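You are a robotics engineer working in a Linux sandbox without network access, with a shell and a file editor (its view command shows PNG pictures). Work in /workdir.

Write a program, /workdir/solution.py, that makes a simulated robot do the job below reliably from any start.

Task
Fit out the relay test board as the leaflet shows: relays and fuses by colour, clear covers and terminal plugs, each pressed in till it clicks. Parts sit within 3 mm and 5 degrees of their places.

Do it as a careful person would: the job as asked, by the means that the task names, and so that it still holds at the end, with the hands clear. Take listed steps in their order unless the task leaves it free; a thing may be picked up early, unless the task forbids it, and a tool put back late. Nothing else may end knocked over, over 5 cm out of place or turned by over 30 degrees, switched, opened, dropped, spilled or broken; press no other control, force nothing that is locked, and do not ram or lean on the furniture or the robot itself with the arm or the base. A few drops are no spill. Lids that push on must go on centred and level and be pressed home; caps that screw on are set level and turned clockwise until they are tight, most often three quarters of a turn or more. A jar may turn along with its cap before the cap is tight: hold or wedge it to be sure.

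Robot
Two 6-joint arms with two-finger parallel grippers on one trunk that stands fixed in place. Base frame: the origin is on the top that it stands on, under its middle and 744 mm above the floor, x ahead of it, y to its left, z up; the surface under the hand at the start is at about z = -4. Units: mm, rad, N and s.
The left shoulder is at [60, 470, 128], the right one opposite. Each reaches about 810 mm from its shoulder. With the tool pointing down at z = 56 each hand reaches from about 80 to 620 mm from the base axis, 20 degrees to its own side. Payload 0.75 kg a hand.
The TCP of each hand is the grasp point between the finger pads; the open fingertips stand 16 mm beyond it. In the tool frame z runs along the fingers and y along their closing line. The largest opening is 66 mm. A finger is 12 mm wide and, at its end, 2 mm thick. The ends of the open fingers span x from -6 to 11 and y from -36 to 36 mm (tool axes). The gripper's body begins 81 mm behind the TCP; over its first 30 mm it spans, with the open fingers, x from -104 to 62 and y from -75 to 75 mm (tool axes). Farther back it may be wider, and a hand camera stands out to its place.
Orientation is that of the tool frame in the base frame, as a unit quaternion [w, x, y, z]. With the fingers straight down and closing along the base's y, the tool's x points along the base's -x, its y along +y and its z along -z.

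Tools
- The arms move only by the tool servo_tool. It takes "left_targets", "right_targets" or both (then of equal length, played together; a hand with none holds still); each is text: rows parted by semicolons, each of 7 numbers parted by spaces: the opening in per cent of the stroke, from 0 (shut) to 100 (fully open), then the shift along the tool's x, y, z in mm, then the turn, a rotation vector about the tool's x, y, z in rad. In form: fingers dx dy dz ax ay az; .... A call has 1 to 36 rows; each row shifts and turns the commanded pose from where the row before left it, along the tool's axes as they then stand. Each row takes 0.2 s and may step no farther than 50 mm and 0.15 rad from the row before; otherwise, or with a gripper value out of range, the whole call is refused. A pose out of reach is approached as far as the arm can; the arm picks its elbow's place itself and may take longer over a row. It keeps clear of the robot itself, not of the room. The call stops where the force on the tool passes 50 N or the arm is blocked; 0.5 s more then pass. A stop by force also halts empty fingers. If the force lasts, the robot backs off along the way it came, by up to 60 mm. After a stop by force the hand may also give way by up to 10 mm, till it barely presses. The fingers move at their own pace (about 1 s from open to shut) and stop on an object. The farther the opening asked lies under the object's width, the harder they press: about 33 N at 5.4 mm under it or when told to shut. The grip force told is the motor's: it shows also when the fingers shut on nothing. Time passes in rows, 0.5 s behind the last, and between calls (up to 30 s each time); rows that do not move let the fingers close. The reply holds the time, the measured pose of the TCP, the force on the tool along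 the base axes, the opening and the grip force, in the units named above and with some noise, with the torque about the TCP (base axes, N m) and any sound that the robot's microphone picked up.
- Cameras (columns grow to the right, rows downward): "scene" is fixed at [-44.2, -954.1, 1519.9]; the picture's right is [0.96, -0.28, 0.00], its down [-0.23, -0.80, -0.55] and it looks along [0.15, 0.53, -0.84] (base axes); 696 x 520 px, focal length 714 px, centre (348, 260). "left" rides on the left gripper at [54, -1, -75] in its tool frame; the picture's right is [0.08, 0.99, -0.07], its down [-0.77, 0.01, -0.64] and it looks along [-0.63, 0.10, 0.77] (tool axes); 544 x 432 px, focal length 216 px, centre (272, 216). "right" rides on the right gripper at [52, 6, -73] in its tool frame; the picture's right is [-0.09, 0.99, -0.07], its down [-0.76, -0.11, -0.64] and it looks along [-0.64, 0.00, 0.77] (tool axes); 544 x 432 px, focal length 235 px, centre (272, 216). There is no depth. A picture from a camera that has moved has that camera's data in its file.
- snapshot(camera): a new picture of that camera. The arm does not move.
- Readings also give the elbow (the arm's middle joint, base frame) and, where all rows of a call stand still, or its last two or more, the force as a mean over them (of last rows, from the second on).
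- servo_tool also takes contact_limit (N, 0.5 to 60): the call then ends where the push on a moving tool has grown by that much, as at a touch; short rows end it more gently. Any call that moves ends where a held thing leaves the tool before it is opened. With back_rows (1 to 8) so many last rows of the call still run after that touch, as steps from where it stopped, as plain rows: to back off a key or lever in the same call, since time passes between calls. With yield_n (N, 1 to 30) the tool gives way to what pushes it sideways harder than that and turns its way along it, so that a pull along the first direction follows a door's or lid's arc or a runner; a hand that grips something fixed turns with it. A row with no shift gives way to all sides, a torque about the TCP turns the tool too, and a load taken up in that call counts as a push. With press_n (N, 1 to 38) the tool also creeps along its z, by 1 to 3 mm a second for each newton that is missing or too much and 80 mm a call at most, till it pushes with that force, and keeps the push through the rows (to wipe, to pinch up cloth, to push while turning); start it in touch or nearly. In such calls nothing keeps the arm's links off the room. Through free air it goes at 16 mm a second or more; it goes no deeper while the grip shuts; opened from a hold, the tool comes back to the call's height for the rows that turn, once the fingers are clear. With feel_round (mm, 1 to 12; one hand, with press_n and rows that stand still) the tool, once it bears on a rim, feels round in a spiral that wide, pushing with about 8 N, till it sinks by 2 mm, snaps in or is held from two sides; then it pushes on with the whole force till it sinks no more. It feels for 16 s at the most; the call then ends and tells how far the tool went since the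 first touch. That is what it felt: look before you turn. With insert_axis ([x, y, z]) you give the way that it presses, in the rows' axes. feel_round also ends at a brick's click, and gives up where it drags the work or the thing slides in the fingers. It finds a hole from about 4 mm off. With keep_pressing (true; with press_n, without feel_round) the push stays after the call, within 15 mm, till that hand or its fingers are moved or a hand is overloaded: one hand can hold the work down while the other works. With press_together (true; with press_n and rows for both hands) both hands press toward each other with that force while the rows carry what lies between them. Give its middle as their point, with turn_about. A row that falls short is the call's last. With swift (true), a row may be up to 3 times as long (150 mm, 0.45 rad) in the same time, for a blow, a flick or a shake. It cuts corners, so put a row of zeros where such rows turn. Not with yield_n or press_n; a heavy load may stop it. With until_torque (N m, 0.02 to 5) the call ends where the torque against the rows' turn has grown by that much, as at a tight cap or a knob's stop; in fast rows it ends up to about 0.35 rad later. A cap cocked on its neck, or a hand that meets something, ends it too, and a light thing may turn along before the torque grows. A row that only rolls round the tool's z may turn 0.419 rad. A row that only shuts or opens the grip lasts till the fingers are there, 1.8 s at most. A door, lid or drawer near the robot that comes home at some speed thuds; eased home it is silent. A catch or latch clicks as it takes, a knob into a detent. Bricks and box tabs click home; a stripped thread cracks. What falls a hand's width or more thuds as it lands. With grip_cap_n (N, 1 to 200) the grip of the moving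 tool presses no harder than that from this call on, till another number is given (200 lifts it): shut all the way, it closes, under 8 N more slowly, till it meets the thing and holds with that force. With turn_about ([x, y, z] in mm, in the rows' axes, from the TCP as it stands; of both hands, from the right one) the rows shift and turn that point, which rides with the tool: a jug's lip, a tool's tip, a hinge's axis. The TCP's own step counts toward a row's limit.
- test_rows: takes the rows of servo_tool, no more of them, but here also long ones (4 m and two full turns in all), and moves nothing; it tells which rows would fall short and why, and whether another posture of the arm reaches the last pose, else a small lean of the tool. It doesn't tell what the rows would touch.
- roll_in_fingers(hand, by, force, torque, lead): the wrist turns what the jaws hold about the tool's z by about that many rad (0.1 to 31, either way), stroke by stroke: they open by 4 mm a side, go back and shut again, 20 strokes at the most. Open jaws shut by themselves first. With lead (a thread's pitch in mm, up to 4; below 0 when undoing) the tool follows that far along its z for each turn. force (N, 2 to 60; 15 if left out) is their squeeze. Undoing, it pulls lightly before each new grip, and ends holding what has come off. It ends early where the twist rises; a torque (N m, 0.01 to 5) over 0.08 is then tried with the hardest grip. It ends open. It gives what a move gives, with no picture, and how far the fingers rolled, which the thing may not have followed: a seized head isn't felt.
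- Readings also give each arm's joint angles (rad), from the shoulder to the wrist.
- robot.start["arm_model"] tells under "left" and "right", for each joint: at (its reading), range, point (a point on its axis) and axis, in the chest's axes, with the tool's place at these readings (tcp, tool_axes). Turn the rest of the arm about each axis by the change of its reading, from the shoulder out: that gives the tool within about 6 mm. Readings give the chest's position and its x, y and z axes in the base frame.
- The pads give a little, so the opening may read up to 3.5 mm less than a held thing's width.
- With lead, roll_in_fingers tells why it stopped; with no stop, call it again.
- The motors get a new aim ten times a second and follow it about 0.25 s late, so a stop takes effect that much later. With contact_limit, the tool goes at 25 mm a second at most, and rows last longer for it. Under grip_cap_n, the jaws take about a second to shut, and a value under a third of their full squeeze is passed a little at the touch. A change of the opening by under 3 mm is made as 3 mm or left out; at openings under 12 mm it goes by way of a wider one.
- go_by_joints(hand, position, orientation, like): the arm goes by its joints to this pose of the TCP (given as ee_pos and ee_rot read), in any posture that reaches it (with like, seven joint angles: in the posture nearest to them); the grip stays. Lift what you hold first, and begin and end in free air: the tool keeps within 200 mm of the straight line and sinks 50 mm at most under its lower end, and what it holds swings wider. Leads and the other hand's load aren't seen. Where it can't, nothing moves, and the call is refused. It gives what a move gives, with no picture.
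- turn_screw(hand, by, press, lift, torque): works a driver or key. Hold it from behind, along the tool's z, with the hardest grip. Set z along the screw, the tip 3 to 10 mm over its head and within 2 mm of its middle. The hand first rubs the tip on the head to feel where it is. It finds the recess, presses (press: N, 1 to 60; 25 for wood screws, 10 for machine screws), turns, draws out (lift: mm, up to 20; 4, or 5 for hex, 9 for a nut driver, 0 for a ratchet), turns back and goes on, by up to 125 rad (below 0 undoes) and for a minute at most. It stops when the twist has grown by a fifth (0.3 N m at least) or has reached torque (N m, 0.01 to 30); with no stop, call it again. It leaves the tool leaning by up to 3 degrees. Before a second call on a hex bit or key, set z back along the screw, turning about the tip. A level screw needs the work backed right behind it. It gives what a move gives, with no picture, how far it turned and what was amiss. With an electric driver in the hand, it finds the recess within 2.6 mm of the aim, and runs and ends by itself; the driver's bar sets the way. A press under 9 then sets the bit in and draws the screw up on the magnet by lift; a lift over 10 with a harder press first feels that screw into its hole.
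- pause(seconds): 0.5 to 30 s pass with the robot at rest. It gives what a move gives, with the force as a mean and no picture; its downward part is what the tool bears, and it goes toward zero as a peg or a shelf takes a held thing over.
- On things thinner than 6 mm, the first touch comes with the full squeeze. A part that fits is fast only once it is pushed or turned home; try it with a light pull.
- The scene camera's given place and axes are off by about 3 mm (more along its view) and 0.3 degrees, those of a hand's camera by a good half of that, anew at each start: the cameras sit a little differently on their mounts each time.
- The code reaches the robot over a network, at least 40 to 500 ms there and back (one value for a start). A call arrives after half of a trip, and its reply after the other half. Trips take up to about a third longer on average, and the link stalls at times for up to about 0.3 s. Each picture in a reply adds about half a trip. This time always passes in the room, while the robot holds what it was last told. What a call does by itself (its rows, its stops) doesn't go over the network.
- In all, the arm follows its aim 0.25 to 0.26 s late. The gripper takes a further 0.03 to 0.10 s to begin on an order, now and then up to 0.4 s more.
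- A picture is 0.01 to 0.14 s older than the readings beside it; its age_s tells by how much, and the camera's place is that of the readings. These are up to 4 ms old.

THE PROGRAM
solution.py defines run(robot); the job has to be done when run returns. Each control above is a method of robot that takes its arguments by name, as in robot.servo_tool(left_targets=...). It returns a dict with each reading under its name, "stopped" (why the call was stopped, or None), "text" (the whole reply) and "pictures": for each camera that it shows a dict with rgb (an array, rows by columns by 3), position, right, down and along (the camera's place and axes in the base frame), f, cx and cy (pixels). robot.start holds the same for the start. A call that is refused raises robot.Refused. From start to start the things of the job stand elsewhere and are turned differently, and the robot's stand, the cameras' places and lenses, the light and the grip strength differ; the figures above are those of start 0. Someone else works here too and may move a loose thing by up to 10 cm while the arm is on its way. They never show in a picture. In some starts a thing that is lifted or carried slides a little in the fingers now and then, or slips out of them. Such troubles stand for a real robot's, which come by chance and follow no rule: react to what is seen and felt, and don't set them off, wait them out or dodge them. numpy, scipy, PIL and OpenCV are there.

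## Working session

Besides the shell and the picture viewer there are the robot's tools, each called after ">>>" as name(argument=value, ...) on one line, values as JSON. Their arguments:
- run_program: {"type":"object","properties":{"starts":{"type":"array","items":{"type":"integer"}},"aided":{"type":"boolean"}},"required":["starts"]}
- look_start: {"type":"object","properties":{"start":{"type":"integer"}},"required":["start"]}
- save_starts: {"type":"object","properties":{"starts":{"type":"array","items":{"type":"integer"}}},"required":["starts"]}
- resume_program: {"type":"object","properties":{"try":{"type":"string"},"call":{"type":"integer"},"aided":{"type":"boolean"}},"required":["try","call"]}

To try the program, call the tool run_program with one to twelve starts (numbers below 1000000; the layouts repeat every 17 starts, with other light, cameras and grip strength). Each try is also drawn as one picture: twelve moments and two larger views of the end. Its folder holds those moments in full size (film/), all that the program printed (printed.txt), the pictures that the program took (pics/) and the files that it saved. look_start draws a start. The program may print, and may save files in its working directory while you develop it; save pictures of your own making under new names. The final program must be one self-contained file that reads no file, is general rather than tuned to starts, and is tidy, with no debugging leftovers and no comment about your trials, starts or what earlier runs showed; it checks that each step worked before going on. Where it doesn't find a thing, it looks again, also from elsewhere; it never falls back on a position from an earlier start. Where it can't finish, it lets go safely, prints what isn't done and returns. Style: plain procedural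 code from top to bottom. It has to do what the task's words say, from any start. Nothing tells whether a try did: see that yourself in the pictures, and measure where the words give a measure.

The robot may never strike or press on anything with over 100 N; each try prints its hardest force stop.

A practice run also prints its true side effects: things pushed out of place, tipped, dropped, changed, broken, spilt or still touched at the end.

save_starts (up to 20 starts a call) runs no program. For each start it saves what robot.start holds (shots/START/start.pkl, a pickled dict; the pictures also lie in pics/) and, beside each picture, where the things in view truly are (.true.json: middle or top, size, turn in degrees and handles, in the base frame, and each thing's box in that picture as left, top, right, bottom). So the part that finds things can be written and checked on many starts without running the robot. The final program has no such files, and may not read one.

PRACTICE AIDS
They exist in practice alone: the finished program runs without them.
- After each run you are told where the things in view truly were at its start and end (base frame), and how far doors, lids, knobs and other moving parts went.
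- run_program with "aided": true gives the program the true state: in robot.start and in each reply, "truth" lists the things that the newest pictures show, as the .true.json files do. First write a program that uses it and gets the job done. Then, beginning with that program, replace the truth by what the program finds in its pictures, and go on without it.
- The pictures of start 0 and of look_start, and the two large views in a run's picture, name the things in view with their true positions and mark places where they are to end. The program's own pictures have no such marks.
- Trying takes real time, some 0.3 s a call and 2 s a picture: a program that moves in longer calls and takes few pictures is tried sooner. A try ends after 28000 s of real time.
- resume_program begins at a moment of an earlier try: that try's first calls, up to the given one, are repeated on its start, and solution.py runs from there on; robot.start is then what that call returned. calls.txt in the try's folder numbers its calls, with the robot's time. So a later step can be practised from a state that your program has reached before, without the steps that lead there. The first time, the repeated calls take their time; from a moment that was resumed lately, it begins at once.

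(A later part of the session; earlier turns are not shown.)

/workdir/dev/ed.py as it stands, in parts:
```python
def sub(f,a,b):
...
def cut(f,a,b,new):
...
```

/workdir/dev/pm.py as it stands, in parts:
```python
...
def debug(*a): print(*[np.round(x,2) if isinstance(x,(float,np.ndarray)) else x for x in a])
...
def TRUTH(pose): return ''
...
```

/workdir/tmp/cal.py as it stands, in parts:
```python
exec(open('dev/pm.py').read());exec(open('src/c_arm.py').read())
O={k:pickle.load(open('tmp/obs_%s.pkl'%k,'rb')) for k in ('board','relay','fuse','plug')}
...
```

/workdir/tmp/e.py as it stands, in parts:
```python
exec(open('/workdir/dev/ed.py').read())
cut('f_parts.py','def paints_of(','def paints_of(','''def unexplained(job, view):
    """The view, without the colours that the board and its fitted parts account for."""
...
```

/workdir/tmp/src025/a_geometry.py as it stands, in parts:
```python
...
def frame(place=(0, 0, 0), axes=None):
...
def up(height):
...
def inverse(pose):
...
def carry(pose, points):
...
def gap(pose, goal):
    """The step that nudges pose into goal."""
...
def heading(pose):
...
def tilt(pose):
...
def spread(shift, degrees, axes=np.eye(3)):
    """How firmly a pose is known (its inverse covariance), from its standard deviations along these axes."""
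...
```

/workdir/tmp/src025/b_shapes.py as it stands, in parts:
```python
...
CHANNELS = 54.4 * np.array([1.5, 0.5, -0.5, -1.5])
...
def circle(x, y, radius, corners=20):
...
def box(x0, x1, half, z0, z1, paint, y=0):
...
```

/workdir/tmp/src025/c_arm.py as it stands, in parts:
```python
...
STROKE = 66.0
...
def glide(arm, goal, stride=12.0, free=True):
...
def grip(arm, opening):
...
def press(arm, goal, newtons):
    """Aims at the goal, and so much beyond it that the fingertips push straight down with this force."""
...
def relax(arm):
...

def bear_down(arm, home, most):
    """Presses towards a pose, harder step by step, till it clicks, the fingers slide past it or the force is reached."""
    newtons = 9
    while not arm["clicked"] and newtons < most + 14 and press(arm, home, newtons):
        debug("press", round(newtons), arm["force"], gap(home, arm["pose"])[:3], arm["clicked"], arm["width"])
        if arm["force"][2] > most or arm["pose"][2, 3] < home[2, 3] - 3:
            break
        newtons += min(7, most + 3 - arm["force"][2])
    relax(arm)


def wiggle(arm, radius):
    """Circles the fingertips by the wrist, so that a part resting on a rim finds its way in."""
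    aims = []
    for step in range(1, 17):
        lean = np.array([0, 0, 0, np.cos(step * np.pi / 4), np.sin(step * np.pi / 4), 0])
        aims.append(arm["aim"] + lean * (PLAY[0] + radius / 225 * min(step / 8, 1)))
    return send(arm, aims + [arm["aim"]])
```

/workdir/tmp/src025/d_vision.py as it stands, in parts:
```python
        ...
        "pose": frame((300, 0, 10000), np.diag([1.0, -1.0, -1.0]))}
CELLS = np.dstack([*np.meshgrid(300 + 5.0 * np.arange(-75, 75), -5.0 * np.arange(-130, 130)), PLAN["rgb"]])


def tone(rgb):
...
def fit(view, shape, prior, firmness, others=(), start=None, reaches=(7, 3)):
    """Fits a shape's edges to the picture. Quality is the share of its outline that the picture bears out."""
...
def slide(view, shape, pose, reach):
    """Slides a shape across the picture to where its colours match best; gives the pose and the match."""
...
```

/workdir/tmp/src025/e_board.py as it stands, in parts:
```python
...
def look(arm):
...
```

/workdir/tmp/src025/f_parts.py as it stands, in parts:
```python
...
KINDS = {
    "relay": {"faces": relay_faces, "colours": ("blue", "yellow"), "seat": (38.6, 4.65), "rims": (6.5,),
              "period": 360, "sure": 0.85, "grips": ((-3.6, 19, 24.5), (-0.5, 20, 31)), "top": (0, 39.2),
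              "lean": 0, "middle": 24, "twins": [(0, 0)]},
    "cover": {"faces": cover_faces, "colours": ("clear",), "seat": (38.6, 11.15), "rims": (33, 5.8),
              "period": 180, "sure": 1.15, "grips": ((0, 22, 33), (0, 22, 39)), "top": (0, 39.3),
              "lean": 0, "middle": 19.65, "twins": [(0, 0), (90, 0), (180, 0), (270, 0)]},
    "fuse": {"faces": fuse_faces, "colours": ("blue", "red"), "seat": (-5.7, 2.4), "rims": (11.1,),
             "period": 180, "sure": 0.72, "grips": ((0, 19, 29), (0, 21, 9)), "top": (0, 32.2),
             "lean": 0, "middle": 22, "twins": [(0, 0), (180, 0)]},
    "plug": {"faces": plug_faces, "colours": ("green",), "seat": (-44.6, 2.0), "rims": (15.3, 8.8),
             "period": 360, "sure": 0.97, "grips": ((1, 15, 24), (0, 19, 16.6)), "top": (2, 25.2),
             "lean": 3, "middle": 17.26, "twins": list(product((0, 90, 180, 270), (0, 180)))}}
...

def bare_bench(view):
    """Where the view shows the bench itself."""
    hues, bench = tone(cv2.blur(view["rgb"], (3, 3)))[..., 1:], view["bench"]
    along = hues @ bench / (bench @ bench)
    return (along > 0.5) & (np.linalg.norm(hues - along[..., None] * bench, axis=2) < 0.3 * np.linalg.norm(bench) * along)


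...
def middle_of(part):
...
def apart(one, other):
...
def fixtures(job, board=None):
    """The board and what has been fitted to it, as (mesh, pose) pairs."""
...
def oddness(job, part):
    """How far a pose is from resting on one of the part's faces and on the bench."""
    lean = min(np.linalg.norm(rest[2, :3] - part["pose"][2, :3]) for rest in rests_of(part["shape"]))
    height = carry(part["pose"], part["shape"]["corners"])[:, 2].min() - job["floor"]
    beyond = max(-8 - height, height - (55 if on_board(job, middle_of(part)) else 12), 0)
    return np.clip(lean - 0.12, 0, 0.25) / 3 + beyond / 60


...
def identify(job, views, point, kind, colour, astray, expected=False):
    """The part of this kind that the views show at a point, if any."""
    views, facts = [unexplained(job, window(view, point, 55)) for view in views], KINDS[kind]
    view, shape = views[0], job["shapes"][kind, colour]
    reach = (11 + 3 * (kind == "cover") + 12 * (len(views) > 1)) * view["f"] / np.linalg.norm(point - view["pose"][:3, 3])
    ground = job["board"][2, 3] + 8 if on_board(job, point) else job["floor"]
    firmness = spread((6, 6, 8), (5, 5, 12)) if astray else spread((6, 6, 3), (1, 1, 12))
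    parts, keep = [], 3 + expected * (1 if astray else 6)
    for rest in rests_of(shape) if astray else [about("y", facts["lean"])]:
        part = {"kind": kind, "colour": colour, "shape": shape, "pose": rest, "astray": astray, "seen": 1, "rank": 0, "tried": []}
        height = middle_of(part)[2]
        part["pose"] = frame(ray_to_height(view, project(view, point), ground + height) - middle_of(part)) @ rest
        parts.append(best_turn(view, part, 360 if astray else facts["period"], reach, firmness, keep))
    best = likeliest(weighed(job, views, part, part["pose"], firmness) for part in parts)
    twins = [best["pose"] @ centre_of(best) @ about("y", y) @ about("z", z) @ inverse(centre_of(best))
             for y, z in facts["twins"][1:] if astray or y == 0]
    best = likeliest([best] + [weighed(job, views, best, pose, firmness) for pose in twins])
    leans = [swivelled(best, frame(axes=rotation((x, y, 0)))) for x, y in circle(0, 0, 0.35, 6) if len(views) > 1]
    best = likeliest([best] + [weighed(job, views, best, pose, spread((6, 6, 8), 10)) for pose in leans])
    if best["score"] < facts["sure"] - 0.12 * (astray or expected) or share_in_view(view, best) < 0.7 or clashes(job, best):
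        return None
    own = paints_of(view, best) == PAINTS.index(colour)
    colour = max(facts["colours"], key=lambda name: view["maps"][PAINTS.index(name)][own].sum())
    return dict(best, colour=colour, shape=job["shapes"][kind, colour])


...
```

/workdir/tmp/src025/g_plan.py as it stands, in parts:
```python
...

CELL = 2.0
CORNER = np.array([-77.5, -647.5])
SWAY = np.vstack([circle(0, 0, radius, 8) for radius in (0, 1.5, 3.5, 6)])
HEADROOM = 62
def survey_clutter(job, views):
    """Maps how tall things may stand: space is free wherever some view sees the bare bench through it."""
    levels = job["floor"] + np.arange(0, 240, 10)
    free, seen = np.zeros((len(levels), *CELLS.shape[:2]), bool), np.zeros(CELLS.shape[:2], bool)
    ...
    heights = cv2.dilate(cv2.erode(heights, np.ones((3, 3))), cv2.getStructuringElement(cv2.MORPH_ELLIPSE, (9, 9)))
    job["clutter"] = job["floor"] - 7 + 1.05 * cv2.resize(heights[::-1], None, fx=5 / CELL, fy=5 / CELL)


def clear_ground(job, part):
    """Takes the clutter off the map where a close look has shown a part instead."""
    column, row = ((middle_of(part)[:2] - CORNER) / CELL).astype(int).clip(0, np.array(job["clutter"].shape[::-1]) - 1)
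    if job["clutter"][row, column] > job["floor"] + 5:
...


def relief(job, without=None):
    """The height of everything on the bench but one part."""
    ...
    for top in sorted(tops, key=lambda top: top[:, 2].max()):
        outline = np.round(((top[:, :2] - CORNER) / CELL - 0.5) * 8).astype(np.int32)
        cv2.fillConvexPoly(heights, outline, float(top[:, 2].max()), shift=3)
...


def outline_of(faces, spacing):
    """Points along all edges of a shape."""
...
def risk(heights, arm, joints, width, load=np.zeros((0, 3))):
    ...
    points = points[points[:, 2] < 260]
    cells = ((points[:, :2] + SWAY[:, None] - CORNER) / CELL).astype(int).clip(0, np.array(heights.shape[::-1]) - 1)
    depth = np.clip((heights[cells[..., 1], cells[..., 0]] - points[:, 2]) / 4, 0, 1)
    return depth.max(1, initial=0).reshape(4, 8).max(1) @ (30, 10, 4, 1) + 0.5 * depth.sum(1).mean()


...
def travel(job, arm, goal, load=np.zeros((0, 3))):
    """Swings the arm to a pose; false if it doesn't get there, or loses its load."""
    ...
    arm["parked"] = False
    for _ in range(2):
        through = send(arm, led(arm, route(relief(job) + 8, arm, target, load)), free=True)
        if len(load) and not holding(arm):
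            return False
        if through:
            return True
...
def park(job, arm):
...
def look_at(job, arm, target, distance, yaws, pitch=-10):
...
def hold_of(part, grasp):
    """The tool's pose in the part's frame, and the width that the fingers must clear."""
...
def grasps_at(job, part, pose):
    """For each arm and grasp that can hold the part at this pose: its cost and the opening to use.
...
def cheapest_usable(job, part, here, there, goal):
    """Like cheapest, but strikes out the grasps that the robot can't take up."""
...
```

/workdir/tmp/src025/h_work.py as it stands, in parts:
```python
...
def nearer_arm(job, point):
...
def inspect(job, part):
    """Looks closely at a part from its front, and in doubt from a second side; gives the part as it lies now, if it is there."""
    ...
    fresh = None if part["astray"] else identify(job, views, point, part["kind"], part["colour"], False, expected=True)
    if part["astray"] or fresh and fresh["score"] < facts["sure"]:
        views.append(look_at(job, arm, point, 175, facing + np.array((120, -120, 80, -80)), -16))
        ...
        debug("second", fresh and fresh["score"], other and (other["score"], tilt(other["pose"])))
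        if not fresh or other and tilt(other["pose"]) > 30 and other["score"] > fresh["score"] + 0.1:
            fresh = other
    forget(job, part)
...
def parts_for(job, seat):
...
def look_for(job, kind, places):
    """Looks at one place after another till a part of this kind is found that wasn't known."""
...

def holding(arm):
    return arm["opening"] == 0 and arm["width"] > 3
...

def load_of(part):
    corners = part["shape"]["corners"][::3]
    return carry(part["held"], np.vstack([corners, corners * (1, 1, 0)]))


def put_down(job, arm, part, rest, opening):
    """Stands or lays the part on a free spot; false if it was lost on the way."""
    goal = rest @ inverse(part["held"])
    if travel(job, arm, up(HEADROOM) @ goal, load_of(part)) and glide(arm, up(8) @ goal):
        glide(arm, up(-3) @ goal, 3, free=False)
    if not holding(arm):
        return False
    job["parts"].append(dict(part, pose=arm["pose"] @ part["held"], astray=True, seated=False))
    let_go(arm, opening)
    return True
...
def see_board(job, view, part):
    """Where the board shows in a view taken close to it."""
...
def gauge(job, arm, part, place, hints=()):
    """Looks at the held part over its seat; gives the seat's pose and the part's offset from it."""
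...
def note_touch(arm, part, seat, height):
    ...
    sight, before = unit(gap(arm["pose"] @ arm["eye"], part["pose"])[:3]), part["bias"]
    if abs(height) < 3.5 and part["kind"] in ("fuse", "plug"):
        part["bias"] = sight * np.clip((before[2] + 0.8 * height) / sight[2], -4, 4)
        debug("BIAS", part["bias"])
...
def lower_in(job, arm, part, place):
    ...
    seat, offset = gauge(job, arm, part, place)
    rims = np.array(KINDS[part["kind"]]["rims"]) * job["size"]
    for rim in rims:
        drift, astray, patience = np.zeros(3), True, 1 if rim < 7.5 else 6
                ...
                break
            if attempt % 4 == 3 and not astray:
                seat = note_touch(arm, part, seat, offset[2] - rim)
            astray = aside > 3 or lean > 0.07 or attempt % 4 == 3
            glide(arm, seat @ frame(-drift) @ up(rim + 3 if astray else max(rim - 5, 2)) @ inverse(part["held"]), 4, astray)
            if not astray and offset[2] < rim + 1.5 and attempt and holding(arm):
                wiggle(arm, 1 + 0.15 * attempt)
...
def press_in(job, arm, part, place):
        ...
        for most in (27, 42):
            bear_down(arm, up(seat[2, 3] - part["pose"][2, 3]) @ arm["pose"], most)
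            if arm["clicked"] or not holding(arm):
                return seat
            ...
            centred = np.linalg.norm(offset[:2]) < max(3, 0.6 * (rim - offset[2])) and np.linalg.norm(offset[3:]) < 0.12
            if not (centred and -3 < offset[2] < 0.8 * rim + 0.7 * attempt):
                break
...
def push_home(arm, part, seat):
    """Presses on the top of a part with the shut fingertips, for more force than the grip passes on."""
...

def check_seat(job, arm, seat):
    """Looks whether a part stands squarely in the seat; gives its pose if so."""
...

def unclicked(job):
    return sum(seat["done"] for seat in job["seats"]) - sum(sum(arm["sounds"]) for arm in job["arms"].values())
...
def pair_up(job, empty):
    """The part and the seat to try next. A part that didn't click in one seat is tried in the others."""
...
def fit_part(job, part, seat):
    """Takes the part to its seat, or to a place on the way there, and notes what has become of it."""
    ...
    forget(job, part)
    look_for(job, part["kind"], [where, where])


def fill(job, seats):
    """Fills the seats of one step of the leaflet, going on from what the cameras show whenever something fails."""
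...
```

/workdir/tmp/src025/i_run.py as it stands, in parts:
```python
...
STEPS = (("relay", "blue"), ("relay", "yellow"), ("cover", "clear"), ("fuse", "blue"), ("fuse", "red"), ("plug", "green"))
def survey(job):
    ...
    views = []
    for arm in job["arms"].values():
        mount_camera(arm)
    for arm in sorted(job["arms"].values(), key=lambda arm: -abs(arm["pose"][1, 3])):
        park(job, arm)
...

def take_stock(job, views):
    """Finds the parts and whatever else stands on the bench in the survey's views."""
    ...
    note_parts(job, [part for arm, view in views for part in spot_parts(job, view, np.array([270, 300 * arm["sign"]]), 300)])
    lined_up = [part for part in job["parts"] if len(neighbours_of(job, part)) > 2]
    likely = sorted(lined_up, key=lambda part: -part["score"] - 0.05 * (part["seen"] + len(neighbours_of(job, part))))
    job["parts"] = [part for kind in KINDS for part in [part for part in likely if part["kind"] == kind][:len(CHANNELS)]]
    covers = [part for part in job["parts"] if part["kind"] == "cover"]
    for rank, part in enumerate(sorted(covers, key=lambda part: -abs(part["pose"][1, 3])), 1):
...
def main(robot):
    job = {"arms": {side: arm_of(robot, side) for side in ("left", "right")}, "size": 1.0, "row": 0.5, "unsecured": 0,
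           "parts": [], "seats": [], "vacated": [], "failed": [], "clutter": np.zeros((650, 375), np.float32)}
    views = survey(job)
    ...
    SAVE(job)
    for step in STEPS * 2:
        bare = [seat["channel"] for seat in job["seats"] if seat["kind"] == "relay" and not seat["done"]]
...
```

```bash
cd /workdir && cat > tmp/p1.py <<'EOF'
exec(open('/workdir/dev/ed.py').read())
# thresholds
sub('f_parts.py','"sure": 0.85','"sure": 0.83');sub('f_parts.py','"sure": 1.15','"sure": 1.12');sub('f_parts.py','"sure": 0.72','"sure": 0.68');sub('f_parts.py','"sure": 0.97','"sure": 0.92')
sub('f_parts.py','facts["sure"] - 0.12 * (astray or expected)','facts["sure"] - 0.08 * (astray or expected)')
sub('h_work.py','fresh["score"] < facts["sure"]:','fresh["score"] < facts["sure"] + 0.12:')
sub('h_work.py','''        if not fresh or other and tilt(other["pose"]) > 30 and other["score"] > fresh["score"] + 0.1:
''','''        if not fresh or other and other["score"] > fresh["score"] + 0.08:
''')
# tall clutter
sub('f_parts.py','''    """How far a pose is from resting on one of the part's faces and on the bench."""''','''    """How far a pose is from resting on one of the part's faces, on the bench and outside of tall things."""''')
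sub('f_parts.py','''    return np.clip(lean - 0.12, 0, 0.25) / 3 + beyond / 60
''','''    buried = job["clutter"][cell_of(middle_of(part))] > job["floor"] + 200
    return np.clip(lean - 0.12, 0, 0.25) / 3 + beyond / 60 + 0.15 * buried
''')
sub('g_plan.py','''CELL = 2.0
CORNER = np.array([-77.5, -647.5])
''','')
sub('d_vision.py','''PLAN["rgb"]])
''','''PLAN["rgb"]])
GRID, GRID_CORNER, GRID_SHAPE = 2.0, np.array([-77.5, -647.5]), (650, 375)
''')
sub('f_parts.py','''def bare_bench''','''def cell_of(points):
    """The rows and columns of points in the height maps."""
    cells = ((points[..., :2] - GRID_CORNER) / GRID).astype(int).clip(0, np.array(GRID_SHAPE[::-1]) - 1)
    return cells[..., 1], cells[..., 0]


def bare_bench''')
sub('g_plan.py','fx=5 / CELL, fy=5 / CELL','fx=5 / GRID, fy=5 / GRID')
cut('g_plan.py','    column, row = ((middle_of','def relief','''    row, column = map(int, cell_of(middle_of(part)))
    if job["clutter"][row, column] > job["floor"] + 5:
        cv2.circle(job["clutter"], (column, row), int(55 / GRID), job["floor"] - 7, -1)


''')
sub('g_plan.py','(top[:, :2] - CORNER) / CELL','(top[:, :2] - GRID_CORNER) / GRID')
cut('g_plan.py','    cells = ((points[:, :2] + SWAY','    return depth.max','''    depth = np.clip((heights[cell_of(points[:, :2] + SWAY[:, None])] - points[:, 2]) / 4, 0, 1)
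''')
sub('i_run.py','np.zeros((650, 375), np.float32)','np.zeros(GRID_SHAPE, np.float32)')
# stock
cut('i_run.py','    lined_up = [','    covers = [part','''    job["parts"] = [part for kind in KINDS for part in best_row(job, kind)]
    job["last seen"] = {kind: job["board"][:3, 3] for kind in KINDS} | {part["kind"]: middle_of(part) for part in job["parts"]}
''')
sub('i_run.py','''def take_stock''','''def best_row(job, kind):
    """Of all sightings of a kind, the leaflet's pictures among them, those that most surely stand in a row."""
    def weight(part):
        return part["score"] - KINDS[kind]["sure"] + 0.05 * part["seen"]

    parts = sorted((part for part in job["parts"] if part["kind"] == kind), key=weight)
    rows = [[part for part in parts if apart(part, hub) < 140][-len(CHANNELS):] for hub in parts]
    return max(rows, key=lambda row: sum(map(weight, row)) + 0.2 * len(row), default=[])


def take_stock''')
# load
cut('h_work.py','def load_of','def put_down','''def load_of(part):
    """Points on a box round the held part, in the tool's frame, with room for the part to slide."""
    corners = part["shape"]["corners"]
    low, high = corners.min(0), corners.max(0)
    return carry(part["held"], outline_of(box(low[0] - 2, high[0] + 2, high[1] + 2, -8, high[2], "black"), 9))


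''')
# pressing
cut('c_arm.py','def bear_down','def wiggle','''def bear_down(arm, home, most):
    """Presses towards a pose, harder step by step, till it clicks, the fingers slide past it or the force is reached.

    Gives the last force.
    """
    newtons, force = 9, 0
    while not arm["clicked"] and newtons < most + 14 and press(arm, home, newtons):
        debug("press", round(newtons), arm["force"], gap(home, arm["pose"])[:3], arm["clicked"], arm["width"])
        force = arm["force"][2]
        if force > most or arm["pose"][2, 3] < home[2, 3] - 3:
            break
        newtons += min(7, most + 3 - force)
    relax(arm)
    return force


''')
sub('h_work.py','''            bear_down(arm, up(seat[2, 3] - part["pose"][2, 3]) @ arm["pose"], most)
''','''            force = bear_down(arm, up(seat[2, 3] - part["pose"][2, 3]) @ arm["pose"], most)
''')
sub('h_work.py','''-3 < offset[2] < 0.8 * rim + 0.7 * attempt):''','''-3 < offset[2] < (2.8 if force > 41 and attempt < 2 else 0.8 * rim + 0.7 * attempt)):''')
sub('h_work.py','''part["kind"] in ("fuse", "plug"):
        part["bias"]''','''part["kind"] != "cover":
        part["bias"]''')
sub('h_work.py','''            if attempt % 4 == 3 and not astray:
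''','''            if attempt % 4 == 3 and patience > 1 and not astray:
''')
sub('h_work.py','''    rims = np.array(KINDS[part["kind"]]["rims"]) * job["size"]
''','''    rims, stops = np.array(KINDS[part["kind"]]["rims"]) * job["size"], 0
''')
sub('h_work.py','''            glide(arm, seat @ frame(-drift) @ up(rim + 3 if astray else max(rim - 5, 2)) @ inverse(part["held"]), 4, astray)
''','''            goal = seat @ frame(-drift) @ up(rim + 3 if astray else max(rim - 5, 2))
            stops += not glide(arm, goal @ inverse(part["held"]), 4, astray)
''')
sub('h_work.py','''            if not holding(arm):
                return None
            seat, offset = gauge(job, arm, part, place)
            drift''','''            if stops > 1 or not holding(arm):
                return None
            seat, offset = gauge(job, arm, part, place)
            drift''')
# checking seats
cut('h_work.py','def check_seat','def unclicked','''def standing(job, view, seat):
    """The pose of a seat's part, if the view shows it standing squarely there."""
    board = see_board(job, view, dict(seat, pose=job["board"] @ seat["place"]))
    others = [thing for thing in fixtures(job, up(-0.5) @ board) if np.linalg.norm(gap(thing[1], board @ seat["place"])) > 1]
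    found = fit(view, seat["shape"], board @ seat["place"], spread((0.7, 0.7, 2), 4), others, reaches=(5, 3))
    offset = gap(board @ seat["place"], found["pose"])
    debug("check", found["quality"], offset * (1, 1, 1, 57, 57, 57), TRUTH(found["pose"]))
    return board @ seat["place"] if found["quality"] > 0.26 and np.linalg.norm(offset[3:]) < 0.1 else None


def check_seat(job, arm, seat):
    grip(arm, STROKE)
    return standing(job, look(arm), seat)


def press_again(job, seat):
    """Presses once more on a fitted part; its seat is to be filled anew if it is gone."""
    seat["done"], part = False, dict(seat, pose=job["board"] @ seat["place"])
    grasps = grasps_at(job, part, part["pose"])
    key = cheapest_usable(job, part, grasps, grasps, part["pose"])[1]
    if key and travel(job, job["arms"][key[0]], up(HEADROOM) @ part["pose"] @ hold_of(part, key[1])[0]):
        arm = job["arms"][key[0]]
        arm["clicked"], pose = False, check_seat(job, arm, seat)
        if pose is None:
            look_around(job, seat["kind"], middle_of(part))
            return
        push_home(arm, part, pose)
    seat["done"] = True


def secure(job, place):
    """If more parts are fitted than have clicked and not popped since, sees to those that look amiss or are near this place."""
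    if unclicked(job) > job["unsecured"]:
        middle = job["board"][:3, 3]
        view = look_at(job, nearer_arm(job, middle), middle, 200, [heading(job["board"])], 5)
        fitted = [seat for seat in job["seats"] if seat["done"]]
        covered = [seat["channel"] for seat in fitted if seat["kind"] == "cover"]
        exposed = [seat for seat in fitted if seat["kind"] != "relay" or seat["channel"] not in covered]
        exposed.sort(key=lambda seat: (standing(job, view, seat) is not None, np.linalg.norm(gap(seat["place"], place)[:2])))
        for seat in exposed[:5]:
            if unclicked(job) > job["unsecured"]:
                press_again(job, seat)
    job["unsecured"] = max(unclicked(job), 0)


''')
sub('h_work.py','''def holding(arm)''','''def look_around(job, kind, place):
    job["last seen"][kind] = place
    look_for(job, kind, [place, place])


def look_everywhere(job, kind):
    places = [np.array(place) for place in product((90, 230, 400), (-390, -200, 0, 200, 390))]
    look_for(job, kind, sorted(places, key=lambda place: np.linalg.norm(place - job["last seen"][kind][:2])))


def holding(arm)''')
sub('h_work.py','''    look_for(job, part["kind"], [where, where])''','''    look_around(job, part["kind"], where)''')
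cut('h_work.py','def fill(job',None,'''def empty_seats(job, step):
    """The seats of a step that can be filled now, those farthest from the parts first."""
    bare = [seat["channel"] for seat in job["seats"] if seat["kind"] == "relay" and not seat["done"]]
    seats = [seat for seat in job["seats"] if (seat["kind"], seat["colour"]) == step and not seat["done"]
             and not (seat["kind"] == "cover" and seat["channel"] in bare)]
    side = sum(part["pose"][1, 3] for part in job["parts"] if part["kind"] == step[0])
    return sorted(seats, key=lambda seat: seat["place"][1, 3] * side)


def fill_one(job, empty):
    """Makes one attempt at one of these seats; false if no part can be found for them."""
    if not parts_for(job, empty[0]):
        look_everywhere(job, empty[0]["kind"])
    if not parts_for(job, empty[0]):
        return False
    known, seat = pair_up(job, empty)
    debug("=== fill", seat["name"], known["tried"])
    part = known if known.get("seated") else inspect(job, known)
    if part is None and len(parts_for(job, seat)) < len(empty):
        look_around(job, known["kind"], middle_of(known))
    elif part and part["colour"] == seat["colour"]:
        fit_part(job, part, seat)
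        secure(job, seat["place"])
    return True


''')
cut('i_run.py','    for step in STEPS * 2:','    for arm in job["arms"].values():\n        park(job, arm)\n    missing','''    for _ in range(2):
        attempts = dict.fromkeys(STEPS, 20)
        while due := [step for step in STEPS if attempts[step] and empty_seats(job, step)]:
            attempts[due[0]] = attempts[due[0]] - 1 if fill_one(job, empty_seats(job, due[0])) else 0
''')
EOF
python tmp/p1.py && python dev/build.py && python dev/names.py 2>&1 | grep -v unused; python --version; grep -n "CELL\b\|CORNER" src/*.py | grep -v GRID
```

```text
Python 3.13.15
```

```bash
cd /workdir && export OMP_NUM_THREADS=1; (timeout 570 python tmp/b3.py 025_start42 020_start19 020_start33 025_start38 > tmp/b0.txt 2>&1 & timeout 570 python tmp/b3.py 025_start47 025_start50 025_start45 025_start48 > tmp/b1.txt 2>&1; wait); cat tmp/b0.txt tmp/b1.txt | cut -c1-330
```

```text
025_start42 16 92s []
020_start19 16 66s []
020_start33 16 87s ['yaw plug -179']
025_start38 16 76s []
025_start47 16 99s ['col yellow relay']
025_start50 16 62s ['MISS blue relay [152. 342.]']
025_start45 16 62s []
025_start48 16 44s []
```

```bash
cd /workdir; cp -r src tmp/src026; cat > dev/odd.sh <<'EOF'
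#!/bin/bash
# odd.sh RUNNO : only the non-routine episodes of each start
for d in /workdir/runs/$1_start*; do python /workdir/dev/st.py $(basename $d) | sed -E 's/(\.*STOP ){3,}/STOPxN /g' | grep -v -E '^[0-9]+ [rb]f[0-9]: (i P[0-9]+[lr][0-9,-]+>rest \.+snap|P[0-9]+[lr][0-9,-]+ pop \.+snap) *$' | grep -E '^[0-9]' | sed -E 's/^(0[0-9]+_start[0-9]+).*/\1/' | cut -c1-240; done
EOF
chmod +x dev/odd.sh
```

```text
(no output)
```

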